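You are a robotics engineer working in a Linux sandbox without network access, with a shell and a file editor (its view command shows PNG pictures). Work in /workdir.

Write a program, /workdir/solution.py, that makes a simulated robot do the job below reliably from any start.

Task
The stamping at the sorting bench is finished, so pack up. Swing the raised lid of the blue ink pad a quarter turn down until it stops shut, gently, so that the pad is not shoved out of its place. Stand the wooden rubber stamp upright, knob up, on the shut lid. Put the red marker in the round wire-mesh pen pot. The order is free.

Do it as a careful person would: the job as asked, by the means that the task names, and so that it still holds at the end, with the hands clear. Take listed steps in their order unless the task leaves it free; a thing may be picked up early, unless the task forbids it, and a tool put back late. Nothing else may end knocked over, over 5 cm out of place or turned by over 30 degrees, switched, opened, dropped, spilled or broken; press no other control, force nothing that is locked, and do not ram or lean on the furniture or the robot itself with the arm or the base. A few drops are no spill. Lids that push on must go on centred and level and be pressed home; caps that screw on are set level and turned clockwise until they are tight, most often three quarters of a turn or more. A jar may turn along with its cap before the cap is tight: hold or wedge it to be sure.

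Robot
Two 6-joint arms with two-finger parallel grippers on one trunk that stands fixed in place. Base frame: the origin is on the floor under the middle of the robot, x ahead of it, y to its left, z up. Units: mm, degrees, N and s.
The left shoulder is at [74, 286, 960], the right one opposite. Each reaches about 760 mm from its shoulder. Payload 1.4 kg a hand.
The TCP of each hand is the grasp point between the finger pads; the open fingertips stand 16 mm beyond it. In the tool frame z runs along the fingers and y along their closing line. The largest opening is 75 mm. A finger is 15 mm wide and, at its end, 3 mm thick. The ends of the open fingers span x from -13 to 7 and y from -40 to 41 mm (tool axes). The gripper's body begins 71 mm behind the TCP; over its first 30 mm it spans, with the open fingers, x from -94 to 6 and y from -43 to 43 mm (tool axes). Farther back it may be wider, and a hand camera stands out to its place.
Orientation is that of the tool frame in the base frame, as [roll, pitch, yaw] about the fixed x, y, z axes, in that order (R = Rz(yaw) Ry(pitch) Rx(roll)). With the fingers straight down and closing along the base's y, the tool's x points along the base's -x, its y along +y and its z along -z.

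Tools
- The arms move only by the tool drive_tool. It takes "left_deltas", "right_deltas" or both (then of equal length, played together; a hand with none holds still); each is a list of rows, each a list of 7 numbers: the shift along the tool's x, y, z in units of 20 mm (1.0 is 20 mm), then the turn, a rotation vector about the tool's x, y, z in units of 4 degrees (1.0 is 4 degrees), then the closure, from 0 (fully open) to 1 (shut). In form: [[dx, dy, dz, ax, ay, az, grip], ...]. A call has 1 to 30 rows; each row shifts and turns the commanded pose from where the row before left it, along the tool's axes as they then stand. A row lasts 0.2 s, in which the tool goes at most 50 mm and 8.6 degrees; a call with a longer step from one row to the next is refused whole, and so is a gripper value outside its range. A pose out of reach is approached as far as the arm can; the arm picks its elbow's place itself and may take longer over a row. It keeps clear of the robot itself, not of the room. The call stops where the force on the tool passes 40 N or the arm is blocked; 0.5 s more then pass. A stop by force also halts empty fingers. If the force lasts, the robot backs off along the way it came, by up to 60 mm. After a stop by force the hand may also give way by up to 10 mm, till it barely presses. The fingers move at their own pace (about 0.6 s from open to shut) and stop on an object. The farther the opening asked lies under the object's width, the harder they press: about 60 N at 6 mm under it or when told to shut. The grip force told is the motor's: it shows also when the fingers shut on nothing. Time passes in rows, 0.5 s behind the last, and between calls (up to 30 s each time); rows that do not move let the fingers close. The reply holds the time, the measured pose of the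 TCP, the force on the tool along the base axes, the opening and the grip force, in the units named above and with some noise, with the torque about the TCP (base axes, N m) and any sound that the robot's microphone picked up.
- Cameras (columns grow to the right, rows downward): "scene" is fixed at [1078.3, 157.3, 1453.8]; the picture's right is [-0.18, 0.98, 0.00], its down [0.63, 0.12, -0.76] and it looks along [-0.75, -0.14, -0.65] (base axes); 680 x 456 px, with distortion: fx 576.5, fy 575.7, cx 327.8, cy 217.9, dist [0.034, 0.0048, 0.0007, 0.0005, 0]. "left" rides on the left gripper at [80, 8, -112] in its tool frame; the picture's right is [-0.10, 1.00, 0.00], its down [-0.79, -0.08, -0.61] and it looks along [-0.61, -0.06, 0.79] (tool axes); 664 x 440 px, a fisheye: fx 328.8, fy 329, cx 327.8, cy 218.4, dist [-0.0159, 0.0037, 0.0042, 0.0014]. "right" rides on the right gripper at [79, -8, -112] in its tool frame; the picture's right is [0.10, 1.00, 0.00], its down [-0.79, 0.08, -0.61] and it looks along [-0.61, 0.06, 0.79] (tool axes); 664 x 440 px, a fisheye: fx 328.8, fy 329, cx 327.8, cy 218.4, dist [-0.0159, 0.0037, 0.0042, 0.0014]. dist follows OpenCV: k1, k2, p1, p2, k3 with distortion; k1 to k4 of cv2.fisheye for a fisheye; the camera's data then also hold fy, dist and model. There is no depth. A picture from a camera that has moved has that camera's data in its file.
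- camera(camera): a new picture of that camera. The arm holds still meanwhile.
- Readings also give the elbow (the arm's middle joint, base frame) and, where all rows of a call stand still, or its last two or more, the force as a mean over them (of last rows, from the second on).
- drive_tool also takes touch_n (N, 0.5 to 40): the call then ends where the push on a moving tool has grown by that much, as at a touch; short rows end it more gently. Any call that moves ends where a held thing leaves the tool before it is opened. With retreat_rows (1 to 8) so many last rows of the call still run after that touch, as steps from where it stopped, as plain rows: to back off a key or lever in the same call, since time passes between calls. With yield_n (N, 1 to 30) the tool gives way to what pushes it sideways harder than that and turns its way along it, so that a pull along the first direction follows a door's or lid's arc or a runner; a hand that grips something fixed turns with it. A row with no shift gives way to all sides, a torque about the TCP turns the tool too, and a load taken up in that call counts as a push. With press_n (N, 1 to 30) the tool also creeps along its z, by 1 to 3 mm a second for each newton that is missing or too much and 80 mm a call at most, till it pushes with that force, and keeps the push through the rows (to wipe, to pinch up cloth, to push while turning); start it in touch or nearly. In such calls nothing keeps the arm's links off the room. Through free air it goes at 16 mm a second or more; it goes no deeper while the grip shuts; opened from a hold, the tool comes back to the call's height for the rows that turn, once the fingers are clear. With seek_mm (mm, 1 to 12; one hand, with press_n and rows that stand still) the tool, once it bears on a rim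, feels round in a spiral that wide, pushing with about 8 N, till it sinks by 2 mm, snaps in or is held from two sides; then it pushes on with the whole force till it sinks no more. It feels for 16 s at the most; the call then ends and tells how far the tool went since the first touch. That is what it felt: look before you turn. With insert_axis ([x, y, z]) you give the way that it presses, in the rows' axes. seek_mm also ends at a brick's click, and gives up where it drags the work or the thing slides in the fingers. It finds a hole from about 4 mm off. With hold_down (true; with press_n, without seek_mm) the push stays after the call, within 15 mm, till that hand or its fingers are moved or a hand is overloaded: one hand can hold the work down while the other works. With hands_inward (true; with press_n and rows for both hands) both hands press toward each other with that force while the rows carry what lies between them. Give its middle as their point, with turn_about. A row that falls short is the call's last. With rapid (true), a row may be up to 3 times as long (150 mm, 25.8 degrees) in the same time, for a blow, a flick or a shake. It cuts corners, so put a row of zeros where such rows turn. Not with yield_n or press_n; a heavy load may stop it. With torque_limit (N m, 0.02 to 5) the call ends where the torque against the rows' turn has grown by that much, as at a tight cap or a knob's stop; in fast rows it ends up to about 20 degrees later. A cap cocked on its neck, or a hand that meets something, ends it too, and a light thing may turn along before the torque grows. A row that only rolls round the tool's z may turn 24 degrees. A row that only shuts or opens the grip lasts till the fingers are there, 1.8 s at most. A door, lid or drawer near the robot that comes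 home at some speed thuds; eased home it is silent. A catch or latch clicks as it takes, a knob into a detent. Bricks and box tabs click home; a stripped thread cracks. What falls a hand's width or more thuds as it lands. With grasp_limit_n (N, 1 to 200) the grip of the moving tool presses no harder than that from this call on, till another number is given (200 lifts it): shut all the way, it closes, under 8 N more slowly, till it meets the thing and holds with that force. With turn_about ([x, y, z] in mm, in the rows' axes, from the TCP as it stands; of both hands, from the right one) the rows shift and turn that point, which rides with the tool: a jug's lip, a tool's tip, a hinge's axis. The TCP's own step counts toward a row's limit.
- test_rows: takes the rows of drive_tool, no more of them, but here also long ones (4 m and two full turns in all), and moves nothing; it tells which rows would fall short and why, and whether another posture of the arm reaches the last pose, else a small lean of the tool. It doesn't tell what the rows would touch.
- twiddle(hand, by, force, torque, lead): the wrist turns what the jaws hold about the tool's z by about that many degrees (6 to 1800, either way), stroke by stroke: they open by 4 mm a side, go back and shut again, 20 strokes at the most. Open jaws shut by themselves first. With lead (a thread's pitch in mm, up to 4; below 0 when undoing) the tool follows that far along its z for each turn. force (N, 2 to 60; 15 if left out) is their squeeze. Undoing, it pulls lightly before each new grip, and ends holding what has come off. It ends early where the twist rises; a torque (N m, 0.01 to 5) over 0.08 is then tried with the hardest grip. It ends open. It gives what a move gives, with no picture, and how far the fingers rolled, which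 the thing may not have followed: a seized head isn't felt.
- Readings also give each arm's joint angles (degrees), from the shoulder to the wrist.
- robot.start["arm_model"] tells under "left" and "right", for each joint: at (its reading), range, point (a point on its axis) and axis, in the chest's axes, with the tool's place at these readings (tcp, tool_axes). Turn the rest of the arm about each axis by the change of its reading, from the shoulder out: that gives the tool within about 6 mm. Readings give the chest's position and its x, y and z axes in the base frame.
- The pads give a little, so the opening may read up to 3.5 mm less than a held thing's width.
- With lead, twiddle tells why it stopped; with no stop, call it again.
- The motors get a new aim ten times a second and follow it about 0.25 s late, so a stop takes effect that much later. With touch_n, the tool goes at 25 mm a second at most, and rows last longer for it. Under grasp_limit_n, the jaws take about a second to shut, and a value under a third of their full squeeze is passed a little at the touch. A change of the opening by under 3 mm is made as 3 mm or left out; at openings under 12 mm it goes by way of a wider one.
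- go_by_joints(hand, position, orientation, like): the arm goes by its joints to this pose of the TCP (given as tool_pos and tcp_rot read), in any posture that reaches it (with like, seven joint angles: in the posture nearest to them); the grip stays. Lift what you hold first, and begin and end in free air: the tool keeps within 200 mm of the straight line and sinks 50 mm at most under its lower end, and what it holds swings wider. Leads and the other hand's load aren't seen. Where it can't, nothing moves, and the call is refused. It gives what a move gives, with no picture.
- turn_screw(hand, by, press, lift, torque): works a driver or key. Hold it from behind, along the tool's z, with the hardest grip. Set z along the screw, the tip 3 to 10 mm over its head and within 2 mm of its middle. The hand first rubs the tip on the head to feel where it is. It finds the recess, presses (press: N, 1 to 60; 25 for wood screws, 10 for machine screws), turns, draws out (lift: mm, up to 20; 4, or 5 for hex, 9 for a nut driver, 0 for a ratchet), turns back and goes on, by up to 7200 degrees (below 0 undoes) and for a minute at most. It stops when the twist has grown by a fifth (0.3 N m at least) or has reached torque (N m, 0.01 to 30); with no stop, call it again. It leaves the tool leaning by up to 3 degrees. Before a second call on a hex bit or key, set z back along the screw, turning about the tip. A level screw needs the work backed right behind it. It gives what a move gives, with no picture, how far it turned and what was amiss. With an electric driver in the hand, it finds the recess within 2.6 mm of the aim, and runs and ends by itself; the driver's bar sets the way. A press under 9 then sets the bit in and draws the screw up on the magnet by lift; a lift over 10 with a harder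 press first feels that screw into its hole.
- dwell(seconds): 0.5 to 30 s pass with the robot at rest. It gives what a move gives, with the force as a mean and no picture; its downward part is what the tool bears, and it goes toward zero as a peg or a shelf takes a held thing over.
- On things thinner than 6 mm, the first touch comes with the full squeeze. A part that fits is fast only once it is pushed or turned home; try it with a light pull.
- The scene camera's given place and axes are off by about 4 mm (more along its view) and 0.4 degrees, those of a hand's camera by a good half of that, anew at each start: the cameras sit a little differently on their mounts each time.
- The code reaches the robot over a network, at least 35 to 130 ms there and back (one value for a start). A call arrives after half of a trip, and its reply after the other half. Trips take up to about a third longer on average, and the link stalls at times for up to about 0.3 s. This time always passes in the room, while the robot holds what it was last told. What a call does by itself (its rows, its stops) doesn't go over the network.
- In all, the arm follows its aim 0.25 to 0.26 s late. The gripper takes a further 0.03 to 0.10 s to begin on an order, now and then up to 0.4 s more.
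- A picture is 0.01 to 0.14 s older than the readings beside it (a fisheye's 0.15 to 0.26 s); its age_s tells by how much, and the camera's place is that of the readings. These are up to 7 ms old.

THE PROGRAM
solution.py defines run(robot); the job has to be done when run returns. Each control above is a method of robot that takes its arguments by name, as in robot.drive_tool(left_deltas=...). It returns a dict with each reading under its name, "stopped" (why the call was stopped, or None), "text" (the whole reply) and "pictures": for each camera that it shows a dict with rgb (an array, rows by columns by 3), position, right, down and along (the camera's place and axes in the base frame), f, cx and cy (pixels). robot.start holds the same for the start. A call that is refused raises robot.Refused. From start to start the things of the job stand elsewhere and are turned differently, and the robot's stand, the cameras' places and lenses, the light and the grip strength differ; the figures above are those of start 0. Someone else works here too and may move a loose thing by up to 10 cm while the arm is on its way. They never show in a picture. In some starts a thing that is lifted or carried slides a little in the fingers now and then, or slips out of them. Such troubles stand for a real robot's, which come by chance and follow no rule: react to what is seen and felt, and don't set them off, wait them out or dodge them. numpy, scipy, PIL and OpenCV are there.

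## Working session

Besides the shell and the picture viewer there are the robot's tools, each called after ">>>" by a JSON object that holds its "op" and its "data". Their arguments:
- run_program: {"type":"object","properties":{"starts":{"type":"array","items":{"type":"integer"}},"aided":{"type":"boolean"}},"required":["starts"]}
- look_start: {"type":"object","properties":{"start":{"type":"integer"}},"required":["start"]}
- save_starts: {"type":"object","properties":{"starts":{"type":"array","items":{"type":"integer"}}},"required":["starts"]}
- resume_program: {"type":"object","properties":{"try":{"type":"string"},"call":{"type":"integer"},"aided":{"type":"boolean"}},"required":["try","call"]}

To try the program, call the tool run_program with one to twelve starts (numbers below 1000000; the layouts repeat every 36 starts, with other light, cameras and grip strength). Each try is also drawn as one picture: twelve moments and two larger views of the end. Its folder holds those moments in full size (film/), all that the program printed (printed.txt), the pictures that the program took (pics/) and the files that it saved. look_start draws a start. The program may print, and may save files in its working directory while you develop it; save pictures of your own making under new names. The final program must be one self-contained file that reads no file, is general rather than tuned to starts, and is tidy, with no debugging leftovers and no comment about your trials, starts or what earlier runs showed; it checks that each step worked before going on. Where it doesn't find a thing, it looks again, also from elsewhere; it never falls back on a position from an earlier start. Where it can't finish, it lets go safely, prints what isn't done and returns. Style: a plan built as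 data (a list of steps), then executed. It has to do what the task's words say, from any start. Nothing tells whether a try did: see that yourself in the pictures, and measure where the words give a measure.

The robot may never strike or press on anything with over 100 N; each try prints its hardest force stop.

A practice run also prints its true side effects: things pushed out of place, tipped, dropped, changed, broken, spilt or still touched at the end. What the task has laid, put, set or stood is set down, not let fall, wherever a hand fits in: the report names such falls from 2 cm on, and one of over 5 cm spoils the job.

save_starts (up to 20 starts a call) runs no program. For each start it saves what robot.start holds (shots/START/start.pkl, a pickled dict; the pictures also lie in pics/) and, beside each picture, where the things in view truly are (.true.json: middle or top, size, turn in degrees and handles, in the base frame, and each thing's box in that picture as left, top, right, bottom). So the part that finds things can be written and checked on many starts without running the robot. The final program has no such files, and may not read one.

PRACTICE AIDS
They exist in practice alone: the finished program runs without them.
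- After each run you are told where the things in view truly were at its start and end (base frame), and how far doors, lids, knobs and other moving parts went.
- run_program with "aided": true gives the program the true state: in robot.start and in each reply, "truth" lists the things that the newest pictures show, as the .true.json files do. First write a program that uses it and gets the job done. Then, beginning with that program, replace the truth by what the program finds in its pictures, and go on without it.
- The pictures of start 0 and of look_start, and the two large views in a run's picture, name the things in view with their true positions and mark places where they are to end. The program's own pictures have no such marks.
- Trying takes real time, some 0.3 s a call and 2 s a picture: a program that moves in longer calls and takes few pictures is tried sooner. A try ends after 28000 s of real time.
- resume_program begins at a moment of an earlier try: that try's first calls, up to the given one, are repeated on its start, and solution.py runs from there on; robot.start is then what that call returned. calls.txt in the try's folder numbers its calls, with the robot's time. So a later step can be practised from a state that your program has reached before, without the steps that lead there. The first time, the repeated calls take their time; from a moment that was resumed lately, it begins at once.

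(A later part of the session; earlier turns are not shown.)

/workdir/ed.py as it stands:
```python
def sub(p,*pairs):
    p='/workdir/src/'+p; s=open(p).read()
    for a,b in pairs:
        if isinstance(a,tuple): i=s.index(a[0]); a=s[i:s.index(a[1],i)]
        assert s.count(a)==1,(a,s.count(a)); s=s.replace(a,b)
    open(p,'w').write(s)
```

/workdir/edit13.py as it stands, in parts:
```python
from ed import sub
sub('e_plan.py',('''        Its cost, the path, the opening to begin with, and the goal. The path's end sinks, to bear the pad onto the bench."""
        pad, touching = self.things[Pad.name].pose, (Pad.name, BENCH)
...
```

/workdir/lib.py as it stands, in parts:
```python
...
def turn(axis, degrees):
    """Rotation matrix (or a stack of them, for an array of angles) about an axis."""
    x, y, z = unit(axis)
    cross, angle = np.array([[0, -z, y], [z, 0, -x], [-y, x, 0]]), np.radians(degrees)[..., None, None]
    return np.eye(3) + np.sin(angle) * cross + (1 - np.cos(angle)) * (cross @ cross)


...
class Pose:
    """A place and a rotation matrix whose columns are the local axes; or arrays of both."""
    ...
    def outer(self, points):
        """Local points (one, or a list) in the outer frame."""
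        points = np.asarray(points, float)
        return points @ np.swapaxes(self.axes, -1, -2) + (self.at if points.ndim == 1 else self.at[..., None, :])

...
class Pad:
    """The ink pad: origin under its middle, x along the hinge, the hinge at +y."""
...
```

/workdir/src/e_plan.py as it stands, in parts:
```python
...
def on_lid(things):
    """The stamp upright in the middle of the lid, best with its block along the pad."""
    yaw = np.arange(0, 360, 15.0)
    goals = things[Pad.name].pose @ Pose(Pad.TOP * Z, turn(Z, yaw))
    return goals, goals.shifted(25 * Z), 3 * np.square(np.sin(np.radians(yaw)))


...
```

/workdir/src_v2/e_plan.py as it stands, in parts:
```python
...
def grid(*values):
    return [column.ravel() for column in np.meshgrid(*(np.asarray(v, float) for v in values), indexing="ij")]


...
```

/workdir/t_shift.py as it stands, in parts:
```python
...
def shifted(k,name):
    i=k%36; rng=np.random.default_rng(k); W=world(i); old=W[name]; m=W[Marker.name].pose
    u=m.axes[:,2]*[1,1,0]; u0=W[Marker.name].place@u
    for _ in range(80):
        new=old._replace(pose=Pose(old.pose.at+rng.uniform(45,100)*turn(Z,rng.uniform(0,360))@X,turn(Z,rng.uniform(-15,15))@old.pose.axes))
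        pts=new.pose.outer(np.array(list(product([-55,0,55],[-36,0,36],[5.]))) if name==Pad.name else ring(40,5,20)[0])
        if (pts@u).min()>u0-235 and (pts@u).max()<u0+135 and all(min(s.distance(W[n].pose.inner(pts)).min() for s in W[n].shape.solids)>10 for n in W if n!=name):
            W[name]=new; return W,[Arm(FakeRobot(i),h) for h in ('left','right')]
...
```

```bash
cd /workdir; cat src/a_head.py src/b_shapes.py
```

```text
"""Pack up the stamping bench: shut the ink pad, stand the stamp on it, put the marker in the pen pot.

Units are mm and degrees, in the robot's base frame unless a name says otherwise.
"""
from collections import namedtuple
from copy import copy
from functools import partial
from itertools import combinations_with_replacement, product

import cv2
import numpy as np
from scipy.spatial import ConvexHull
from scipy.spatial.transform import Rotation

BENCH_Z = 720.0
X, Y, Z = np.eye(3)


# ---------------------------------------------------------------- geometry

def unit(v):
    v = np.asarray(v, float)
    return v / np.maximum(np.linalg.norm(v, axis=-1, keepdims=True), 1e-9)


def turn(axis, degrees):
    """Rotation matrix (or a stack of them, for an array of angles) about an axis."""
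    x, y, z = unit(axis)
    cross, angle = np.array([[0, -z, y], [z, 0, -x], [-y, x, 0]]), np.radians(degrees)[..., None, None]
    return np.eye(3) + np.sin(angle) * cross + (1 - np.cos(angle)) * (cross @ cross)


def turn_vector(matrix):
    return Rotation.from_matrix(matrix).as_rotvec(degrees=True)


def turn_onto(a, b):
    """The least rotation that takes direction a to direction b."""
    return Rotation.align_vectors([b], [a])[0].as_matrix()


def ramp(value, low, high):
    return np.clip((value - low) / (high - low), 0, 1)


def grid(*values):
    return [column.ravel() for column in np.meshgrid(*(np.asarray(v, float) for v in values), indexing="ij")]


def spaced(low, high, step):
    """Middles of the equal pieces, about a step long, of an interval."""
    count = max(1, round((high - low) / step))
    return low + (np.arange(count) + 0.5) * (high - low) / count


class Pose:
    """A place and a rotation matrix whose columns are the local axes; or arrays of both."""

    def __init__(self, at, axes=np.eye(3)):
        at, axes = np.asarray(at, float), np.asarray(axes, float)
        shape = np.broadcast_shapes(at.shape[:-1], axes.shape[:-2])
        self.at, self.axes = np.broadcast_to(at, (*shape, 3)), np.broadcast_to(axes, (*shape, 3, 3))

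    @staticmethod
    def join(*paths):
        """Single poses and lists of them, one after the other."""
        return Pose(np.vstack([path.at for path in paths]), np.vstack([path.axes.reshape(-1, 3, 3) for path in paths]))

    def __getitem__(self, index):
        return Pose(self.at[index], self.axes[index])

    def __matmul__(self, other):
        return Pose((self.axes @ other.at[..., None])[..., 0] + self.at, self.axes @ other.axes)

    def outer(self, points):
        """Local points (one, or a list) in the outer frame."""
        points = np.asarray(points, float)
        return points @ np.swapaxes(self.axes, -1, -2) + (self.at if points.ndim == 1 else self.at[..., None, :])

    def inner(self, points):
        """Outer points in the frame of a single pose."""
        return (np.asarray(points, float) - self.at) @ self.axes

    def inverse(self):
        return Pose(-(self.at[..., None, :] @ self.axes)[..., 0, :], np.swapaxes(self.axes, -1, -2))

    def shifted(self, by):
        return Pose(self.at + by, self.axes)

    def backed(self, distance):
        return self.shifted(-distance * self.axes[..., 2])

    def toward(self, other, shares):
        """Poses so many shares of the straight way to another."""
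        turns = Rotation.from_rotvec(np.outer(shares, turn_vector(other.axes @ self.axes.T)), degrees=True)
        return Pose(self.at + np.outer(shares, other.at - self.at), turns.as_matrix() @ self.axes)


ORIGIN = Pose(np.zeros(3))


def angle_between(poses, other):
    return np.linalg.norm(turn_vector(poses.axes @ other.axes.T), axis=-1)


def separation(poses, other):
    """Millimetres plus degrees."""
    return np.linalg.norm(poses.at - other.at, axis=-1) + angle_between(poses, other)


# ---------------------------------------------------------------- what the things look like

EDGE_BINS = 12
WOOD, RED, SHADED_RED, WHITE, GREY, TIN, FELT, LID, HIDDEN, CLOTH = COLOURS = range(EDGE_BINS, EDGE_BINS + 10)

# Outline points with their tangents, and points that should show a colour, in the thing's own frame.
Template = namedtuple("Template", "points tangents spots colours")


class Box:
    def __init__(self, low, high, pose=ORIGIN):
        self.low, self.high, self.pose = np.array(low, float), np.array(high, float), pose

    def outline(self, eye, step):
        points, tangents = [], []
        for axis, corner in product(range(3), product(*zip(self.low, self.high))):
            if corner[axis] == self.low[axis] and self.high[axis] - self.low[axis] > 10:
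                line = np.outer(spaced(0, self.high[axis] - self.low[axis], step), np.eye(3)[axis]) + corner
                points.append(self.pose.outer(line))
                tangents.append(np.tile(self.pose.axes[:, axis], (len(line), 1)))
        return np.vstack(points), np.vstack(tangents)

    def covers(self, eye, points, beyond):
        """Whether the sight line to each point (with beyond: also past it) runs through the box."""
        start = self.pose.inner(eye)
        ray = self.pose.inner(points) - start + 1e-9
        a, b = (self.low + 0.5 - start) / ray, (self.high - 0.5 - start) / ray
        enter, leave = np.minimum(a, b).max(-1), np.maximum(a, b).min(-1)
        return (enter < leave) & (beyond | (enter < 1))

    def distance(self, points):
        local = self.pose.inner(points)
        return np.linalg.norm(local - np.clip(local, self.low, self.high), axis=-1)


class Ball:
    def __init__(self, middle, radius):
        self.middle, self.radius = np.array(middle, float), radius

    def outline(self, eye, step):
        sight = unit(self.middle - eye)
        spokes = turn(sight, spaced(0, 360, np.degrees(step / self.radius))) @ unit(np.cross(sight, [0.6, 0.7, 0.1]))
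        return self.middle + self.radius * spokes, np.cross(sight, spokes)

    def covers(self, eye, points, beyond):
        ray = unit(points - eye)
        depth = ray @ (self.middle - eye)
        near = np.linalg.norm(eye + depth[:, None] * ray - self.middle, axis=1) < self.radius - 0.5
        return near & (beyond | (depth < np.linalg.norm(points - eye, axis=1)))

    def distance(self, points):
        return np.linalg.norm(points - self.middle, axis=-1) - self.radius


class Post:
    """An upright cylinder."""

    def __init__(self, foot, radius, height):
        self.foot, self.radius, self.height = np.array(foot, float), radius, height

    def distance(self, points):
        x, y, z = np.moveaxis(points - self.foot, -1, 0)
        return np.hypot(np.maximum(np.hypot(x, y) - self.radius, 0), z - np.clip(z, 0, self.height))


CROSSBEAM = Box([-70, -430, 803], [168, 430, 872])
CROSSBEAM_TOP, CROSSBEAM_TINT = np.array(list(product([-40, 150], [-230, 230], [872])), float), np.array([1.04, 1, 0.95])
TRUNK = [CROSSBEAM, Post((0, 0, 0), 75, 810), Post((0, 0, 860), 40, 700), Post((60, 300, 860), 48, 130), Post((60, -300, 860), 48, 130)]


def seen_outline(solids, eye, step, silhouette):
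    points, tangents = map(np.vstack, zip(*(solid.outline(eye, step) for solid in solids)))
    hidden = np.any([solid.covers(eye, points, silhouette) for solid in solids], axis=0)
    shown = ~hidden | hidden.all()
    return points[shown], tangents[shown]


def ring(radius, height, step):
    spokes = turn(Z, spaced(0, 360, np.degrees(step / radius))) @ X
    return radius * spokes + height * Z, np.cross(Z, spokes)


def painted(*groups):
    spots = np.vstack([np.reshape(points, (-1, 3)) for _, points in groups]).astype(float)
    return spots, np.concatenate([np.full(np.size(points) // 3, colour) for colour, points in groups])


class Pad:
    """The ink pad: origin under its middle, x along the hinge, the hinge at +y."""
    name = "ink pad"
    HALF_LENGTH, HALF_WIDTH, WIDTH, HINGE_Z, FELT_Z, TOP = 55.0, 36.0, 72.0, 8.0, 10.0, 15.0
    rest, key_spot, key_colour, span = ORIGIN, 8 * Z, TIN, 66.0
    balls = np.array(list(product([-48, -24, 0, 24, 48], [-29, 0, 29], [5], [9])), float)

    def __init__(self, lid_angle, lid_colour, fair):
        self.lid_angle, self.lid_colour, self.fair = lid_angle, lid_colour, fair
        self.yaws = np.arange(0, 360 if lid_angle else 180, 7.5)
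        a, b = self.HALF_LENGTH, self.HALF_WIDTH
        self.lid = Pose(np.array([0, b, self.HINGE_Z]), turn(X, -lid_angle))
        self.solids = [Box([-a, -b, 0], [a, b, self.TOP])] if not lid_angle else [
            Box([-a, -b, 5], [a, b, 7]),
            Box([5.5 - a, 4.5 - b, 8.8], [a - 5.5, b - 4.5, self.FELT_Z]),
            Box([0.5 - a, 0.5 - 2 * b, 0], [a - 0.5, -1, 7.5], self.lid)]

    def template(self, eye, step):
        face = np.array(list(product([-36, -12, 12, 36], [-18, 18], [self.FELT_Z])))
        lid = self.lid.outer(face - [0, self.HALF_WIDTH, 5])
        behind = 122 if self.lid_angle > 90 else 50
        around = [*product([-35, 35], [-50, behind], [0]), (-69, 0, 0), (69, 0, 0)]
        hidden = self.solids[-1].covers(eye, face, False)
        faces = [(FELT, face[~hidden]), (HIDDEN, face[hidden]), (self.lid_colour, lid[::2])] if self.lid_angle else [(LID, lid)]
        return Template(*seen_outline(self.solids, eye, 2 * step, False), *painted(*faces, (CLOTH, around)))


class LidSides:
    """The short edges of a pad's lid, which best tell one that lies flat open from one that stands."""
    key_spot = Pad.key_spot

    def __init__(self, pad):
        self.pad = pad

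    def template(self, eye, step):
        whole = self.pad.template(eye, step)
        _, along, depth = self.pad.lid.inner(whole.points).T
        sides = (along < -16) & (abs(depth - 4) < 4.5) & (whole.tangents[:, 0] == 0)
        return whole._replace(points=whole.points[sides], tangents=whole.tangents[sides])


class Stamp:
    """The stamp: origin under its foot, z up to the knob, x along the block."""
    name = "rubber stamp"
    KNOB, KNOB_RADIUS = 60.5 * Z, 16.3
    key_spot, key_colour, span = 20 * Z, WOOD, 45.0
    solids = [Box([-30, -15, 3], [30, 15, 16]), Ball(KNOB, KNOB_RADIUS), Ball(47 * Z, 11), Ball(36 * Z, 7), Ball(25 * Z, 8)]
    balls = np.array([[0, 0, 60.5, 17], [0, 0, 36, 12], *product([-22, 0, 22], [-7, 7], [10], [10])], float)

    def __init__(self, rest, fair):
        self.rest, self.fair, self.upright = rest, fair, rest.axes[2, 2] > 0.99
        self.yaws = np.arange(0, 180 if self.upright else 360, 15.0)

    def template(self, eye, step):
        points, tangents = seen_outline(self.solids, eye, step, True)
        middles = np.where(points[:, 2:] > 30, self.KNOB, 12 * Z)
        away = np.cross(tangents, unit(points - eye))
        around = points + 6 * unit(away * np.sum(away * (points - middles), axis=1, keepdims=True))
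        around = around[points[:, 2] < 22]
        wood = [*product([-22, 22], [-8, 8], [16]), *product([-8, 8], [-8, 8], [61]), (0, 0, 40), (0, 0, 20)]
        return Template(points, tangents, *painted((WOOD, wood), (CLOTH, around[::max(1, len(around) // 6)])))


class Marker:
    """The marker: origin at the white end, z along it to the cap's end."""
    name = "red marker"
    LENGTH, RADIUS, BARREL = 164.5, 7.0, (20.0, 118.5)
    rest = Pose(np.array([-LENGTH / 2, 0, RADIUS]), turn(Y, 90))
    key_spot, key_colour, span, yaws, fair = LENGTH / 2 * Z, RED, LENGTH / 2, np.arange(0, 360, 5.0), 0.38
    solids = [Post((0, 0, 0), RADIUS + 1, LENGTH)]
    balls = np.array([[0, 0, z, 8] for z in np.linspace(7, LENGTH - 7, 12)])

    def template(self, eye, step):
        side = unit(np.cross(Z, eye))
        front = np.cross(side, Z) * self.RADIUS

        def along(low, high, offsets, gap):
            return np.array([z * Z + offset * side for z in spaced(low, high, gap) for offset in offsets])

        sides = along(2, self.LENGTH - 2, (-self.RADIUS, self.RADIUS), 3 * step)
        bands = [z * Z + front + offset * side for z in self.BARREL for offset in (-2, 2)]
        ends = [z * Z + front * np.sign((eye[2] - z) * (1 if z else -1)) * -0.8 for z in (0, self.LENGTH)]
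        tangents = [Z] * len(sides) + [side] * (len(bands) + len(ends))
        return Template(np.vstack([sides, bands, ends]), np.array(tangents), *painted(
            (WHITE, along(2, 14, (-2, 2), 6) + front), (RED, along(*self.BARREL, (-4, 4), 17) + 0.8 * front),
            (GREY, along(122, self.LENGTH, (-3, 3), 14) + 0.9 * front), (CLOTH, along(0, self.LENGTH, (-14, 14), 55))))


class Pot:
    """The pen pot: origin under its middle."""
    name = "pen pot"
    RADIUS, HEIGHT = 40.0, 98.0
    rest, key_spot, key_colour, span, yaws, fair = ORIGIN, 2 * Z, GREY, RADIUS, np.zeros(1), 0.32

    def __init__(self, *contents):
        self.solids = [Post((0, 0, 0), self.RADIUS + 1, self.HEIGHT), *contents]

    def template(self, eye, step):
        rim, rim_tangents = ring(self.RADIUS - 1.5, self.HEIGHT - 2, 2 * step)
        across = 2.4 * unit(np.cross(rim_tangents, rim - eye))
        foot, foot_tangents = ring(self.RADIUS, 1.5, step)
        foot[foot @ eye < self.RADIUS ** 2, 2] = 8
        return Template(np.vstack([rim + across, rim - across, foot]), np.vstack([rim_tangents, rim_tangents, foot_tangents]),
                        *painted((GREY, rim[::max(1, len(rim) // 10)]), (GREY, ring(30, 2, 20)[0]), (CLOTH, ring(52, 0, 32)[0])))


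SHUT_PAD, OPEN_PAD, FLAT_PAD = PAD_FORMS = Pad(0.0, LID, 0.48), Pad(85.0, TIN, 0.42), Pad(180.0, LID, 0.40)
LEANING_PAD = Pad(73.0, TIN, 0.42)
MARKER, POT, FULL_POT = Marker(), Pot(), Pot(Post(Pot.HEIGHT * Z, 68, 70))
STAMP, STAMP_ON_LID = Stamp(ORIGIN, 0.36), Stamp(Pose(Pad.TOP * Z), 0.36)
STAMP_ON_SIDE, STAMP_ON_END = Stamp(Pose([0, 20, 16], turn(X, 90)), 0.39), Stamp(Pose([-20, 0, 35], turn(Y, 108.5)), 0.43)
```

```bash
cd /workdir; cp -r src src_v7; python3 - <<'E'
from ed import sub
sub('e_plan.py',('''    """The stamp upright in the middle of the lid, best with its block along the pad."""
    yaw = np.arange(0, 360, 15.0)
    goals = things[Pad.name].pose @ Pose(Pad.TOP * Z, turn(Z, yaw))
    return goals, goals.shifted(25 * Z), 3 * np.square(np.sin(np.radians(yaw)))
''','''    """The stamp upright on the lid, best in its middle and with the block along the pad."""
    x, y, yaw = grid([0, -20, 20], [0, -11, 11], range(0, 360, 15))
    goals = things[Pad.name].pose @ Pose(np.outer(x, X) + np.outer(y, Y) + Pad.TOP * Z, turn(Z, yaw))
    return goals, goals.shifted(25 * Z), (3 + abs(y)) * np.square(np.sin(np.radians(yaw))) + np.hypot(x, 2 * y)
'''))
E
./build.sh; cat src/d_arm.py; cat t_plan.py
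```

```text
# ---------------------------------------------------------------- the arms

OPEN, FULL_GRIP = 75.0, 200
# The corners of the shut fingertips, and the ways in which the fingers' flanks run up from them.
FINGERTIP = np.array(list(product([7, -8], [3, -3], [16])), float)
FLANKS = np.array([[7, 0, -36], [-34, 0, -36], [0, 12, -36], [0, -12, -36]], float)
# Balls (x, y, z, radius) in the tool frame. A finger's y counts from its inner face; its first few are its tip.
FINGER_BALLS = np.array([[2, 2, 11, 5], [-4, 2, 10, 5], [-3, 3, 0, 9], [-8, 4, -15, 14], [-7, 8, -34, 15], [-28, 6, -36, 13],
                         [-8, 11, -57, 17], [-36, 10, -56, 15], [-60, 9, -58, 14], [-83, 9, -60, 13]], float)
TIP_BALLS = 4
HAND_BALLS = np.array([*product([-18, -44, -70], [-24, 24], [-86], [24]), [-44, 0, -120, 32], [-44, 0, -166, 34],
                       [10, 0, -123, 10], [35, 0, -123, 10], [60, 0, -123, 12], [89, 0, -123, 24]], float)
FINGER_HULL = np.array([[9, -1, 18], [9, 5, 18], [-10, -1, 16], [8, 23, -55], [8, 25, -65], [8, -1, -65], [-60, -1, -65]], float)
PALM_HULL = np.array(list(product([2, -94], [-46, 0, 46], [-69, -101])), float)
PALM_FACE, PALM_TINT = np.array(list(product([-4, -80], [-36, 36], [-72, -95])), float), np.array([1.08, 1, 0.89])


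class Setback(Exception):
    """A step didn't go as planned; it may be tried again."""


def hand_axes(heading, pitch, roll=0.0):
    """Fingers down, leaning by pitch toward the heading; with no roll they close along a level line."""
    return turn(Z, heading) @ turn(Y, -np.asarray(pitch, float)) @ np.diag([-1.0, 1, -1]) @ turn(Z, roll)


def both_fingers(points, opening):
    mirrored = [points.copy(), points.copy()]
    for finger, side in zip(mirrored, (1, -1)):
        finger[:, 1] = side * (finger[:, 1] + opening / 2)
    return mirrored


def carried(poses, balls):
    middles = poses.outer(balls[:, :3])
    return np.concatenate([middles, np.broadcast_to(balls[:, 3:], (*middles.shape[:-1], 1))], axis=-1)


class Load(namedtuple("Load", "origin grasped pose")):
    """A thing in the hand: where it lay, its pose in the hand when it was grasped, and now."""

    @property
    def shape(self):
        return self.origin.shape

    @property
    def balls(self):
        return carried(self.pose, self.shape.balls)


class Linkage:
    """An arm's kinematics: a yaw, three parallel pitch joints, then the wrist's yaw and roll."""
    JOINTS = [0, 1, 3, 4, 5, 6]
    SQUARE = np.array([0, 0, 90, 0, 90, 0.0])
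    # Near the ends of the wrist's yaw, its roll falls into line with its pitch and the arm would flip.
    MARGINS = np.outer([0, 0, 0, 0, 8, 0], [1, -1])

    def __init__(self, start, side):
        model = start["arm_model"][side]
        chest = Pose(start["chest position"], np.transpose(start["chest axes"]))
        self.zero, self.range = np.array(model["at"])[self.JOINTS], np.array(model["range"])[self.JOINTS] + self.MARGINS
        self.points = chest.outer(np.array(model["point"])[self.JOINTS])
        self.axes = np.array(model["axis"])[self.JOINTS] @ chest.axes.T
        self.tool = chest @ Pose(model["tcp"], Rotation.from_matrix(np.transpose(model["tool_axes"])).as_matrix())
        self.tool, self.points, self.axes = self.forward(self.SQUARE)
        self.zero = self.SQUARE
        self.wrist = np.array([*self.points[4, :2], self.points[5, 2]])

    def forward(self, angles):
        """The tool's pose, and each joint's point and axis."""
        moved, points, axes = ORIGIN, [], []
        for point, axis, angle in zip(self.points, self.axes, np.moveaxis(angles - self.zero, -1, 0)):
            rotation = turn(axis, angle)
            moved = moved @ Pose(point - rotation @ point, rotation)
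            points.append(moved.outer(point))
            axes.append(moved.axes @ axis)
        return moved @ self.tool, np.stack(points, -2), np.stack(axes, -2)

    def inverse(self, poses):
        """Joint angles for tool poses, and by how many degrees they stay inside their ranges."""
        moved = poses @ self.tool.inverse()
        x, y, z = np.moveaxis(moved.outer(self.wrist) - self.points[0], -1, 0)
        yaw = np.degrees(np.arctan2(y, x))
        m = turn(Z, -yaw) @ moved.axes
        pitch = np.arctan2(-m[..., 2, 0], m[..., 0, 0])
        swing, roll = np.arcsin(np.clip(m[..., 1, 0], -1, 1)), np.arctan2(-m[..., 1, 2], m[..., 1, 1])
        shoulder, upper, fore, hand = np.diff([*self.points[:4], self.wrist], axis=0) @ [1, 0, 1j]
        span = np.hypot(x, y) + 1j * z - shoulder - hand * np.exp(-1j * pitch)
        stretch_left = abs(upper) + abs(fore) - abs(span)
        span *= 1 + np.minimum(stretch_left - 3, 0) / abs(span)
        cosine = (abs(span) ** 2 + abs(upper) ** 2 - abs(fore) ** 2) / (2 * abs(span) * abs(upper))
        elbow = abs(upper) * span / abs(span) * np.exp(1j * np.arccos(np.clip(cosine, -1, 1)))
        first, second = np.angle(upper / elbow), np.angle(fore / (span - elbow))
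        turns = np.degrees(np.stack([np.radians(yaw), first, second - first, pitch - second, swing, roll], -1))
        angles = self.zero + turns * np.sign(np.sum(self.axes * [Z, Y, Y, Y, Z, X], axis=1))
        slack = np.minimum(angles - self.range[:, 0], self.range[:, 1] - angles).min(-1)
        return angles, np.where(abs(cosine) < 1, np.minimum(slack, 0.7 * (stretch_left - 8)), -90)

    def within_reach(self, poses, margin=0.5):
        """The same poses, or ones near by that the joints allow. The tool rather leans than leaves its place."""
        for _ in range(4):
            allowed = self.forward(np.clip(self.inverse(poses)[0], self.range[:, 0] + margin, self.range[:, 1] - margin))[0]
            poses = Pose(poses.at, allowed.axes)
        return allowed

    def balls(self, angles, opening):
        """Balls that hold the hand (fingertips first, camera last) and balls that hold the arm behind it."""
        tool, points, axes = self.forward(angles)
        fingers = np.stack(both_fingers(FINGER_BALLS, opening), axis=1).reshape(-1, 4)
        motor = points[..., 4, :] + 25 * axes[..., 4, :] * np.sign(self.axes[4, 2])
        links = [points[..., i, :] * (1 - share) + points[..., i + 1, :] * share for i in (1, 2) for share in (0.2, 0.4, 0.6, 0.8, 1)]
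        middles = np.stack([*links, motor], -2)
        return carried(tool, np.vstack([fingers, HAND_BALLS])), np.insert(middles, 3, 42.0, axis=-1)


class Arm:
    """One arm: where it is read to be, where it is told to be, and what it holds."""

    def __init__(self, robot, side):
        self.robot, self.side, self.linkage = robot, side, Linkage(robot.start, side)
        self.base, self.picture = self.linkage.points[0], robot.start["pictures"][side]
        self.tilt, self.sag, self.opening, self.load, self.pressing = np.eye(3), 0.0, OPEN, None, False
        self.shunned = []  # Tool axes that have had their chance, each with a cost for using them again.
        self.read(robot.start)
        self.aim = self.reading
        self.camera = self.reading.inverse() @ camera_pose(self.picture)
        outward = 50 * np.sign(self.base[1])
        self.home = Pose([*(self.base + 270 * turn(Z, outward) @ X)[:2], 1020], hand_axes(outward, 15))

    def read(self, reply):
        axes = Rotation.from_euler("xyz", reply[f"{self.side}_tcp_rot"], degrees=True).as_matrix()
        self.reading = Pose(reply[f"{self.side}_tool_pos"], axes)
        self.angles = np.array(reply[f"{self.side}_joint angles"])[Linkage.JOINTS]
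        self.width, self.upthrust = reply[f"{self.side}_gripper_width"], reply[f"{self.side}_contact_force"][2]

    @property
    def pose(self):
        """The reading, set right by the tilt and sag that the hand's camera has shown."""
        return Pose(self.reading.at - self.sag * Z, self.tilt @ self.reading.axes)

    @property
    def parked(self):
        return np.linalg.norm(self.pose.at - self.home.at) < 45

    def as_read(self, poses):
        return Pose(poses.at + self.sag * Z, self.tilt.T @ poses.axes)

    def eased(self, pose):
        """A pose near by that keeps the joints a little off their ends."""
        read = self.linkage.within_reach(self.as_read(pose), 5)
        return Pose(read.at - self.sag * Z, self.tilt @ read.axes)

    def learn(self, sighting):
        self.tilt, self.sag = sighting.tilt @ self.tilt, self.sag + sighting.sag

    def balls(self):
        balls = self.linkage.balls(self.angles, self.width)
        return np.vstack([*balls, carried(self.pose, self.load.balls)] if self.load else balls)

    def lens(self, opening, load=None):
        """The hand's camera in the tool frame, blind where the fingers and a load are in its way."""
        lens = Lens(self.picture, self.camera)
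        lens.hide_hulls([*both_fingers(FINGER_HULL, opening), PALM_HULL])
        if load:
            lens.hide_balls(load.balls + [0, 0, 0, 2])
        return lens

    def drive(self, aims, openings=None, **options):
        """One row for each aim. Where the robot stops or falls short, its next rows count from where it has got to."""
        openings, fell_short = np.broadcast_to(self.opening if openings is None else openings, len(aims.at)), False
        for first in range(0, len(openings), 30):
            batch = range(first, min(first + 30, len(openings)))
            steps = [(aims[i - 1] if i else self.aim).inverse() @ aims[i] for i in batch]
            rows = [[*step.at / 20, *turn_vector(step.axes) / 4, 1 - openings[i] / OPEN] for i, step in zip(batch, steps)]
            reply = self.robot.drive_tool(**{f"{self.side}_deltas": np.array(rows).tolist()}, **options)
            self.read(reply)
            self.aim, self.opening = aims[batch[-1]], float(openings[batch[-1]])
            trouble, fell_short = reply["stopped"], fell_short or any("out of reach" in key for key in reply)
            if trouble or fell_short:
                self.aim = self.reading
            elif separation(self.reading, self.aim) > 50 and not self.pressing:
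                trouble = "it lags far behind"
                self.relax()
            if self.load and self.width < 5:
                trouble, self.load = f"the {self.load.shape.name} slipped out", None
            if trouble:
                raise Setback(f"the {self.side} arm stopped short: {trouble}")

    def follow(self, path, speed, opening=None):
        """Take the aim along a fine path, at most speed mm a row, easing in and out."""
        path = Pose.join(self.aim, path)
        steps = path[:-1].inverse() @ path[1:]
        sizes = np.maximum(np.linalg.norm(steps.at, axis=1) / speed, np.linalg.norm(turn_vector(steps.axes), axis=1) / 5)
        clock = np.concatenate([[0], np.cumsum(sizes + 1e-6)])
        count = int(np.ceil(1.3 * clock[-1]))
        time = np.arange(1, count + 1) / count
        marks = np.interp(clock[-1] * (time - 0.3 * np.sin(2 * np.pi * time) / (2 * np.pi)), clock, np.arange(len(clock)))
        before = np.minimum(marks.astype(int), len(sizes) - 1)
        aims = Pose.join(*(path[i].toward(path[i + 1], [mark - i]) for i, mark in zip(before, marks)))
        self.drive(self.linkage.within_reach(aims), opening)

    def aim_for(self, poses):
        """The aims that bring the hand to poses near by, given how it trails its aim now."""
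        return Pose(poses.at + self.aim.at - self.pose.at, poses.axes @ self.pose.axes.T @ self.aim.axes)

    def line(self, target, speed=15, opening=None):
        self.follow(self.aim_for(target), speed, opening)

    def settle(self, target, within):
        """Go to a pose near by, and make up for the joints' friction until the reading is there."""
        for _ in range(6):
            self.line(target)
            if self.reading.at[2] - self.aim.at[2] > 24:
                self.relax()
                raise Setback(f"the {self.side} hand has come down on something")
            if np.linalg.norm(self.pose.at - target.at) < within or np.linalg.norm(self.reading.at - self.aim.at) > 27:
                break
        if np.hypot(*(self.pose.at - target.at)[:2]) > 12:
            raise Setback(f"the {self.side} hand can't get to its place")

    def lower(self, touch, beyond, push=6):
        """Go down in short steps to where the hand or its load should touch, and at most so far beyond.
        Where the hand stays so much behind its aim, take the pressure off and tell how much higher than foreseen that is."""
        free, sinking = 0.0, True
        while (height := self.pose.at[2] - touch.at[2]) > -beyond:
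            step = np.clip(height / 3, 3, 8)
            aside = np.clip(0.5 * (touch.at - self.pose.at), -step / 2, step / 2) * [1, 1, 0] * (sinking and height > 3)
            self.line(self.pose.shifted(aside - step * Z), 8)
            trail, sinking = self.reading.at[2] - self.aim.at[2], height - (self.pose.at[2] - touch.at[2]) > 0.6 * step
            if sinking:
                free = trail
            elif trail > max(free, 8) + push or (trail > free + 3 and self.upthrust > 12):
                height = self.pose.at[2] - touch.at[2]
                self.line(self.pose.shifted((trail - 3) * Z), 8)
                return height
        return -np.inf

    def relax(self):
        """Bring the aim back to where the hand is."""
        self.pressing = True
        try:
            self.follow(self.reading, np.clip(separation(self.reading, self.aim) / 12, 8, 35))
        finally:
            self.pressing = False

    def grip(self, opening, rows, **options):
        """Move the fingers over so many rows, and give them time to get there."""
        self.drive(Pose.join(*[self.aim] * (rows + 1)), [*np.linspace(self.opening, opening, rows + 1)[1:], opening], **options)
from dev import *
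import multiprocessing as mp
class FakeRobot:
    def __init__(s,i): s.start=pickle.load(open(f'shots/{i}/start.pkl','rb'))
def world(i):
    T=truth(i); return Things({s.name:Sighting(s,true_pose(T,s)) for s in [OPEN_PAD,STAMP,MARKER,POT]})
def desc(a,p):
    q,sl=a.linkage.inverse(p); return f"{q.round().astype(int).tolist()} tilt {np.degrees(np.arccos(-p.axes[2,2])):.0f}".replace(', ',',')
def one(i):
    r=FakeRobot(i); W=world(i); s=f'{i}: '; t0=time.time()
    A=[Arm(r,h) for h in ('left','right')]
    s+='push '+' '.join(f'{Planner(a,W).push()[0]:.1f}' for a in A)
    W[Pad.name]=W[Pad.name]._replace(shape=SHUT_PAD)
    for E in (MARKER_TO_POT,STAMP_TO_LID):
        P=[(*Planner(a,W).carry(E),a) for a in A]
        s+=' | '+E.name[-6:]+' '+' '.join(f'{p[0]:.1f}' for p in P)
        c,g,_,a=min(P,key=lambda p:p[0]); G=E.grasps(W[E.name].pose)[0][g]; h=G.inverse()@W[E.name].pose
        c,k=Planner(a,W).set_down(E,Load(W[E.name],h,h)); goals,_,gc=E.goals(W)
        s+=f' {desc(a,G)} > {desc(a,goals[k]@h.inverse())} gc{gc[k]:.1f}'
        if E is MARKER_TO_POT: del W[E.name]; W[Pot.name]=W[Pot.name]._replace(shape=FULL_POT)
    return s+f' {time.time()-t0:.1f}s'
if __name__=='__main__':
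    with mp.Pool(2) as p:
        for s in p.imap(one,eval(sys.argv[1])): print(s,flush=True)
```

```bash
cd /workdir; cat src/c_view.py
```

```text
# ---------------------------------------------------------------- finding things in a picture

class Sighting(namedtuple("Sighting", "shape pose score tilt sag", defaults=(1.0, np.eye(3), 0.0))):
    """Where a thing was seen and how well, and how much the hand that saw it was tilted and too low."""

    @property
    def place(self):
        return self.pose.outer(self.shape.key_spot)

    def offset(self, other):
        """How far apart two sightings are; a turn counts as far as it moves the thing's ends."""
        yaw, period = turn_vector(self.pose.axes @ other.pose.axes.T)[2], 360 if self.shape.yaws[-1] > 180 else 180
        turned = abs((yaw + period / 2) % period - period / 2) * (len(self.shape.yaws) > 1)
        return np.linalg.norm(self.place - other.place) + np.radians(turned) * self.shape.span

    def matches(self, other, within=25):
        return self.shape is other.shape and self.offset(other) < within

    def turned_like(self, other):
        """A thing that looks the same after a half turn is taken to face the way it did before."""
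        flip = self.shape.yaws[-1] < 180 and self.pose.axes[:, 0] @ other.pose.axes[:, 0] < 0
        return self._replace(pose=self.pose @ Pose(np.zeros(3), turn(Z, 180 * flip)))

    def is_part_of(self, flat):
        """Half of a pad that lies flat open may pass for a shut one, or for one whose lid stands on the same hinge."""
        hinge, own_hinge = (pad.pose.outer(Pad.HALF_WIDTH * Y) for pad in (flat, self))
        if self.shape is OPEN_PAD:
            return np.linalg.norm(own_hinge - hinge) < 40 and self.score < 1.15 * flat.score
        return self.shape is SHUT_PAD and np.linalg.norm(self.place - hinge) < 70

    def overlaps(self, other):
        middles = other.pose.inner(self.pose.outer(self.shape.balls[:, :3]))
        return other.shape.solids[0].distance(middles).min() <= 0


def camera_pose(picture):
    axes = np.column_stack([picture["right"], picture["down"], picture["along"]])
    return Pose(picture["position"], Rotation.from_matrix(axes).as_matrix())


def colour_maps(rgb):
    r, g, b = cv2.split(cv2.GaussianBlur(rgb, (0, 0), 0.8))
    warm, light = (r - b) / (r + b + 10), (r + g + b) / 3
    redness = (r - g) / (r + g + 10)
    cloth = abs(warm + 0.42) <= max(0.2, np.percentile(abs(warm + 0.42), 2))
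    blueness, glow = warm / np.median(warm[cloth]), np.log2((light + 1) / np.median(light[cloth] + 1))
    tin, red = ramp(-warm, -0.1, 0.0), ramp(redness, 0.08, 0.2) * ramp((g - b) / (r + 10), 0.2, 0.1)
    glare = ramp(b, 225, 245)
    return [ramp(warm, 0.05, 0.15) * ramp(redness, -0.03, 0.01) * ramp(redness, 0.36, 0.26) * ramp(g - b, 0, 6) * ramp(r, 45, 75),
            red * ramp(warm, 0.03, 0.14),
            red,
            ramp(light, 60, 110) * ramp(abs(warm), 0.25, 0.15),
            ramp(abs(warm), 0.26, 0.14) * ramp(light, 150, 115) * ramp(redness, 0.2, 0.1),
            tin,
            tin * (0.3 + 0.7 * ramp(blueness, 0.75, 0.55) * ramp(glow + 1.5 * blueness, 1.5, 1.2)),
            tin * np.maximum(0.3 + 0.7 * ramp(blueness, 0.03, 0.15) * ramp(glow + 0.8 * blueness, 0.85, 1.1), 0.7 * glare),
            np.full_like(light, 0.65),
            ramp(-warm, 0.04, 0.14)]


def edge_maps(rgb, cloth):
    """For each direction, how much each pixel lies on a straight edge, measured against the cloth's own mottle."""
    smooth = cv2.GaussianBlur(np.sqrt(rgb + 10), (0, 0), 0.7)
    gx, gy = cv2.Scharr(smooth, -1, 1, 0), cv2.Scharr(smooth, -1, 0, 1)
    mottle = np.vstack([gx[cloth], gy[cloth]]) if cloth.sum() > 2000 else gx.reshape(-1, 3)
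    size = np.linalg.norm(mottle, axis=1)
    mottle = mottle[size <= np.percentile(size, 85)]
    spread = mottle.T @ mottle / len(mottle)
    whiten = np.linalg.inv(np.linalg.cholesky(spread + (0.03 * np.trace(spread) + 1e-6) * np.eye(3))).astype(np.float32)
    gx, gy = gx @ whiten.T, gy @ whiten.T
    v, u = np.mgrid[-6:7, -6:7]
    maps = []
    for angle in np.arange(EDGE_BINS) * np.pi / EDGE_BINS:
        c, s = float(np.cos(angle)), float(np.sin(angle))
        line = np.exp(-(u * c + v * s) ** 2 / 18 - (v * c - u * s) ** 2 / 0.4).astype(np.float32)
        line /= line.sum()
        across = np.square(cv2.filter2D(gy * c - gx * s, -1, line)) @ np.ones(3, np.float32)
        along = cv2.filter2D(np.square(gx * c + gy * s) @ np.ones(3, np.float32), -1, line)
        maps.append(across / (cv2.dilate(across, np.ones((3, 3))) + 2 * along + 6))
    return maps


class Lens:
    """A camera at a pose, and the parts of its picture in which it can't see the bench."""

    def __init__(self, picture, camera):
        self.picture, self.camera = picture, camera
        self.blind = np.ones(picture["rgb"].shape[:2], bool)
        self.blind[2:-2, 2:-2] = False
        if picture["model"] == "fisheye":
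            v, u = np.indices(self.blind.shape)
            self.blind |= np.hypot(u - picture["cx"], v - picture["cy"]) > 1.04 * picture["f"]

    def project(self, points):
        p = self.picture
        x, y, z = np.moveaxis(self.camera.inner(points).astype(np.float32), -1, 0)
        k = [float(value) for value in p["dist"]]
        if p["model"] == "fisheye":
            radius = np.sqrt(x * x + y * y) + 1e-6
            angle = np.arctan2(radius, z)
            s = angle * angle
            scale = angle * (1 + s * (k[0] + s * (k[1] + s * (k[2] + s * k[3])))) / radius
            x, y = x * scale, y * scale
        else:
            z = np.maximum(z, 1)
            x, y = np.clip(x / z, -2, 2), np.clip(y / z, -2, 2)
            s = x * x + y * y
            scale = 1 + s * (k[0] + s * (k[1] + s * k[4]))
            x, y = (x * scale + 2 * k[2] * x * y + k[3] * (s + 2 * x * x),
                    y * scale + 2 * k[3] * x * y + k[2] * (s + 2 * y * y))
        return p["cx"] + p["f"] * x, p["cy"] + p["fy"] * y

    def pixels(self, points):
        u, v = self.project(points)
        height, width = self.blind.shape
        return np.clip(v + 0.5, 0, height - 1).astype(int), np.clip(u + 0.5, 0, width - 1).astype(int)

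    def pixels_per_mm(self, point):
        return self.picture["f"] / np.linalg.norm(point - self.camera.at)

    def sees(self, points):
        return ~self.blind[self.pixels(points)]

    def hull_mask(self, points):
        corners = cv2.convexHull(np.column_stack(self.project(points)).astype(np.int32))
        return cv2.fillConvexPoly(np.zeros(self.blind.shape, np.uint8), corners, 1) > 0

    def hide_hulls(self, hulls):
        for points in hulls:
            self.blind |= self.hull_mask(points)

    def hide_balls(self, balls):
        mask = np.zeros(self.blind.shape, np.uint8)
        for ball, u, v in zip(balls, *self.project(balls[:, :3])):
            if self.camera.inner(ball[:3])[2] > ball[3]:
                cv2.circle(mask, (int(u), int(v)), int(ball[3] * self.pixels_per_mm(ball[:3])), 1, -1)
        self.blind |= mask > 0

    def white_balance(self, grey_part, tint):
        """Gains for red, green and blue that give a grey part of the robot the tint it has in ordinary light."""
        pixels = self.picture["rgb"][self.hull_mask(grey_part) & ~self.blind]
        gains = tint / pixels[np.argsort(pixels.sum(1))[len(pixels) * 3 // 10:len(pixels) * 9 // 10]].mean(0)
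        return gains / gains.min()


class View(Lens):
    """A picture with the evidence for edges and colours in it."""
    UNSEEN, NO_EVIDENCE = np.array([0.2] * EDGE_BINS + [0.8] * len(COLOURS)), 0.2 * 0.8 ** 2

    def __init__(self, picture):
        super().__init__(picture, camera_pose(picture))
        self.tcp, self.likeliest = None, np.zeros(6)
        rgb = np.asarray(picture["rgb"], np.float32)
        colours = colour_maps(rgb)
        self.maps = np.stack(edge_maps(rgb, colours[-1] > 0.9) + colours)

    def mount(self, arm):
        """Put the camera where the hand is believed to be. Fits will lean back a little toward the plain reading."""
        self.camera, self.tcp = arm.pose @ arm.camera, arm.pose.at
        self.likeliest = 0.35 * np.array([0, 0, 0, *turn_vector(arm.tilt)[:2], -arm.sag])

    def held_still(self):
        """The same picture, for fits that take the camera's pose as it stands."""
        view = copy(self)
        view.tcp, view.likeliest = None, np.zeros(6)
        return view

    def evidence(self, reach):
        """The maps with each edge spread over so many pixels to either side, and neutral where the camera is blind."""
        maps, reach = self.maps.copy(), round(reach)
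        maps[:, self.blind] = self.UNSEEN[:, None]
        for edges in maps[:EDGE_BINS * (reach > 0)]:
            disc = cv2.getStructuringElement(cv2.MORPH_ELLIPSE, (2 * reach + 1,) * 2)
            edges[:] = cv2.GaussianBlur(cv2.dilate(edges, disc), (0, 0), reach / 2)
        return maps

    def share_seen(self, shape, pose):
        outline = pose.outer(shape.template(pose.inner(self.camera.at), 6).points)
        return np.mean(self.sees(outline) & ~CROSSBEAM.covers(self.camera.at, outline, False))

    def area(self, colour, outline):
        """About how many square millimetres of a colour show within an outline."""
        return self.maps[colour][self.hull_mask(outline) & ~self.blind].sum() / self.pixels_per_mm(outline.mean(0)) ** 2

    def scorer(self, shape, pose, step, maps):
        """A function that rates poses near this one: the mean edge evidence, scaled down where colours are amiss."""
        template = shape.template(pose.inner(self.camera.at), step)
        u0, v0 = self.project(pose.outer(template.points))
        u1, v1 = self.project(pose.outer(template.points + template.tangents))
        bins = np.rint(np.arctan2(v1 - v0, u1 - u0) * EDGE_BINS / np.pi).astype(int) % EDGE_BINS
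        weights = np.hypot(u1 - u0, v1 - v0)
        points, layers = np.vstack([template.points, template.spots]), np.concatenate([bins, template.colours])

        def rate(poses):
            values = maps[(layers, *self.pixels(poses.outer(points)))]
            return values[:, :len(bins)] @ weights / (weights.sum() + 1e-6) * values[:, len(bins):].mean(1) ** 2

        return rate

    def candidates(self, shape, middle, radius, count):
        """The best few distinct (x, y, yaw) on a coarse grid, for the thing at rest."""
        line = np.arange(-radius, radius + 1, 5.0)
        spots = np.stack(np.meshgrid(middle[0] + line, middle[1] + line, [BENCH_Z]), -1).reshape(-1, 3)
        key = self.pixels(spots + shape.rest.outer(shape.key_spot))
        coloured = cv2.dilate(self.maps[shape.key_colour] * ~self.blind, np.ones((5, 5)))[key] > 0.5
        distances = np.hypot(*(spots - middle)[:, :2].T)
        spots = spots[(coloured | (distances < 20)) & (distances <= radius) & on_near_bench(spots)]
        if not len(spots):
            return []
        scale = self.pixels_per_mm(np.median(spots, axis=0))
        maps = self.evidence(3 * scale)
        tiles = np.floor(spots[:, :2] * scale / (0.25 * self.picture["f"])) @ [1, 1000]
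        scores = np.zeros((len(spots), len(shape.yaws)))
        for tile, (i, yaw) in product(np.unique(tiles), enumerate(shape.yaws)):
            poses = Pose(spots[tiles == tile], turn(Z, yaw)) @ shape.rest
            scores[tiles == tile, i] = self.scorer(shape, Pose(poses.at.mean(0), poses.axes[0]), 12, maps)(poses)
        best = []
        while len(best) < count and scores.max() > 0.05:
            i, j = np.unravel_index(scores.argmax(), scores.shape)
            best.append((*spots[i, :2], shape.yaws[j]))
            alike = np.cos(np.radians(shape.yaws - shape.yaws[j])) > 0.9
            scores[np.ix_(np.linalg.norm(spots - spots[i], axis=1) < 11, alike)] = 0
        return best

    def fit(self, shape, poses_of, spread, doubt, reaches, likeliest=0.0):
        """Climb to the best parameters by the cross-entropy method; doubt is each one's prior deviation.
        The score is 0 for no evidence at all, and 1 for a fair match of the part that is in sight."""
        random = np.random.default_rng(0)
        mean, root = np.zeros(len(spread)), np.diag(spread)
        for maps in reaches:
            rate = self.scorer(shape, poses_of(mean[None])[0], 3.5, maps)
            for _ in range(6):
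                tries = mean + random.normal(size=(90, len(mean))) @ root
                unlikely = 0.006 * np.square((tries - likeliest) / doubt).sum(1)
                elite = tries[np.argsort(rate(poses_of(tries)) - unlikely)[-14:]]
                root = np.linalg.cholesky(0.5 * root.T @ root + 0.5 * (elite - mean).T @ (elite - mean) / len(elite)).T
                mean = elite.mean(0)
        poses = poses_of(mean[None])
        share = max(self.share_seen(shape, poses[0]), 0.65)
        return mean, float(rate(poses)[0] - self.NO_EVIDENCE) / (shape.fair - self.NO_EVIDENCE) / share

    def refine(self, shape, x, y, yaw, reaches):
        """Fit the thing at rest. A hand's camera is not quite where it is read, so its tilt and height are fitted too."""
        eye, pivot = self.camera.at, shape.rest.outer(shape.key_spot)[2] * Z
        tcp, loose = (eye, 0.05) if self.tcp is None else (self.tcp, 1.0)

        def frames(p):
            tilt = Rotation.from_rotvec(p[:, 3:5] @ [X, Y], degrees=True).as_matrix()
            up, sight = tilt[:, :, 2], np.array([x, y, BENCH_Z]) + pivot + p[:, :2] @ [X, Y] - eye
            depth = (up @ (tcp - eye) - (tcp[2] - BENCH_Z - pivot[2] - p[:, 5])) / np.sum(up * sight, axis=1)
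            return tilt, Pose(eye + depth[:, None] * sight - tilt @ pivot, tilt @ turn(Z, yaw + p[:, 2])) @ shape.rest

        best, score = self.fit(shape, lambda p: frames(p)[1], [3, 3, 4, 2 * loose, 2 * loose, 3 * loose],
                               [99, 99, 99, 3 * loose, 3 * loose, 5 * loose], reaches, self.likeliest)
        tilt, pose = (item[0] for item in frames(best[None]))
        if shape is FLAT_PAD and score > 0.5:
            lying, standing = (self.edge_evidence(LidSides(form), pose, 1.0) for form in (FLAT_PAD, OPEN_PAD))
            score *= 0.4 + 0.6 * ramp(lying - standing, -0.05, 0.12)
        return Sighting(shape, Pose(tcp + (pose.at - tcp) @ tilt - best[5] * Z, tilt.T @ pose.axes), score, tilt.T, best[5])

    def find(self, shape, middle, radius, *guesses):
        """Sightings of the thing within a radius of a place, the best first."""
        candidates = [*guesses, *self.candidates(shape, np.array(middle, float), radius, 6 if radius < 200 else 9)]
        if not candidates:
            return []
        scale = self.pixels_per_mm(np.array([*candidates[0][:2], BENCH_Z]))
        reaches = [self.evidence(mm * scale) for mm in (2.5, 1.0, 0)]
        found = [self.refine(shape, *candidate, reaches) for candidate in candidates]
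        return sorted((new for new in found if np.hypot(*(new.place - middle)[:2]) < radius + 50), key=lambda new: -new.score)

    def find_any(self, shapes, middle, radius, *guesses):
        """The same for any of several forms. A lid that stands may also lean forward."""
        found = [new for shape in shapes for new in self.find(shape, middle, radius, *guesses)]
        if OPEN_PAD in shapes and all(new.score < 1.2 for new in found):
            found += [new._replace(shape=OPEN_PAD) for new in self.find(LEANING_PAD, middle, radius, *guesses)]
        flats = [new for new in found if new.shape is FLAT_PAD and new.score > 1]
        return sorted((new for new in found if not any(new.is_part_of(flat) for flat in flats)), key=lambda new: -new.score)

    def find_again(self, old, shapes):
        """The best sighting near an earlier one, or None. It takes less to believe that the thing has stayed."""
        guess = (*old.place[:2], turn_vector(old.pose.axes @ old.shape.rest.axes.T)[2])
        found = [new.turned_like(old) for new in self.find_any(shapes, old.place, 130, guess)]
        found = [new for new in found if new.score > (0.35 if new.matches(old) else 1)]
        merits = [new.score + 0.3 if new.offset(old) < 25 else new.score * self.share_seen(new.shape, new.pose) for new in found]
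        return found[np.argmax(merits)] if found else None

    def edge_evidence(self, shape, pose, within):
        """How well a thing's edges show within so many mm, whatever glare does to its colours."""
        maps = self.evidence(min(within * self.pixels_per_mm(pose.outer(shape.key_spot)), 14))
        maps[EDGE_BINS:] = 1
        return self.scorer(shape, pose, 3.5, maps)(pose[None])[0]

    def find_held_marker(self, hand, grasped):
        """The marker stays in the plane between the fingers, where each of a fan of sight lines
        meets its white end, its red barrel or neither. That tells its pose even when it points at the camera.
        Red that also shows beside that plane belongs to the background."""
        eye, bearings = hand.inner(self.camera.at), np.arange(-56, -1, 0.25)
        fan = eye * [1, 0, 1] + 175 * turn(Y, bearings) @ Z + np.outer(range(-36, 37, 2), Y)[:, None]
        whites, reds = (self.maps[colour][self.pixels(hand.outer(fan))] for colour in (WHITE, SHADED_RED))
        beside = cv2.blur(np.array([reds[:9].max(0), reds[-9:].max(0)]), (15, 1)).max(0)
        white, red = whites[14:-14].max(0), np.minimum(reds[14:-14].max(0), 1 - 0.8 * beside)
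        swing, slide, shift = grid(np.arange(-69, 70, 1.5), range(-18, 19, 3), np.arange(-4.5, 5, 1.5))
        pivot, along = grasped.outer(grasped.inner(10 * Z)[2] * Z), grasped.axes[:, 2]
        poses = Pose(pivot, turn(Y, swing)) @ grasped.shifted(np.outer(slide, along) + np.outer(shift, np.cross(Y, along)) - pivot)
        ends, flank = np.array([0, *Marker.BARREL, Marker.LENGTH]), (Marker.RADIUS - 0.5) * np.cross(Y, poses.axes[..., 2])
        x, _, z = np.moveaxis(poses.outer(np.outer(ends, Z))[:, :, None] + np.stack([flank, -flank], 1)[:, None] - eye, -1, 0)
        corners = np.degrees(np.arctan2(x, z))
        corners = np.concatenate([corners[:, :-1], corners[:, 1:]], -1)
        met = (corners.min(-1, keepdims=True) < bearings) & (bearings < corners.max(-1, keepdims=True))
        level = poses.inverse().outer(eye)[:, 2:]
        nearest = np.where(met, abs(level - np.clip(level, ends[:-1], ends[1:]))[..., None], np.inf).argmin(1)
        evidence = (met[:, 0] & (nearest == 0)) @ (1.3 * white - 1) + (nearest == 1) @ (1.6 * red - 0.6)
        return poses[np.argmax(evidence - abs(swing) / 12 - np.square(slide / 6) - np.square(shift / 2.5))]

    def find_held(self, shape, hand, grasped):
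        """The pose in the hand of a thing that may have slid or swung between the fingers since it was grasped."""
        if shape is MARKER:
            return self.find_held_marker(hand, grasped)
        reaches = [self.evidence(reach) for reach in (9, 3, 0)]
        for maps in reaches:
            maps[CLOTH] = 1
        doubt = np.array([4, 2, 5, 2, 10, 2])

        def slipped(p):
            return Pose(p[:, :3], Rotation.from_rotvec(p[:, 3:], degrees=True).as_matrix()) @ grasped

        unmoved = self.fit(shape, lambda p: hand @ slipped(p), np.ones(6), np.full(6, 2), reaches[1:])[1]
        fits = [self.fit(shape, lambda p: hand @ slipped(p), doubt * boldness, doubt, reaches) for boldness in (0.5, 1, 2)]
        score, best = max(((score - 0.04 * np.square(p / doubt).sum(), p) for p, score in fits), key=lambda fit: fit[0])
        return slipped(best[None])[0] if score > max(unmoved + 0.25, 0.9) else grasped


def on_near_bench(points):
    sideways = abs(points[..., 1]) - 300
    return (np.hypot(points[..., 0] - 60, sideways) < 760) & (points[..., 0] > -50)
```

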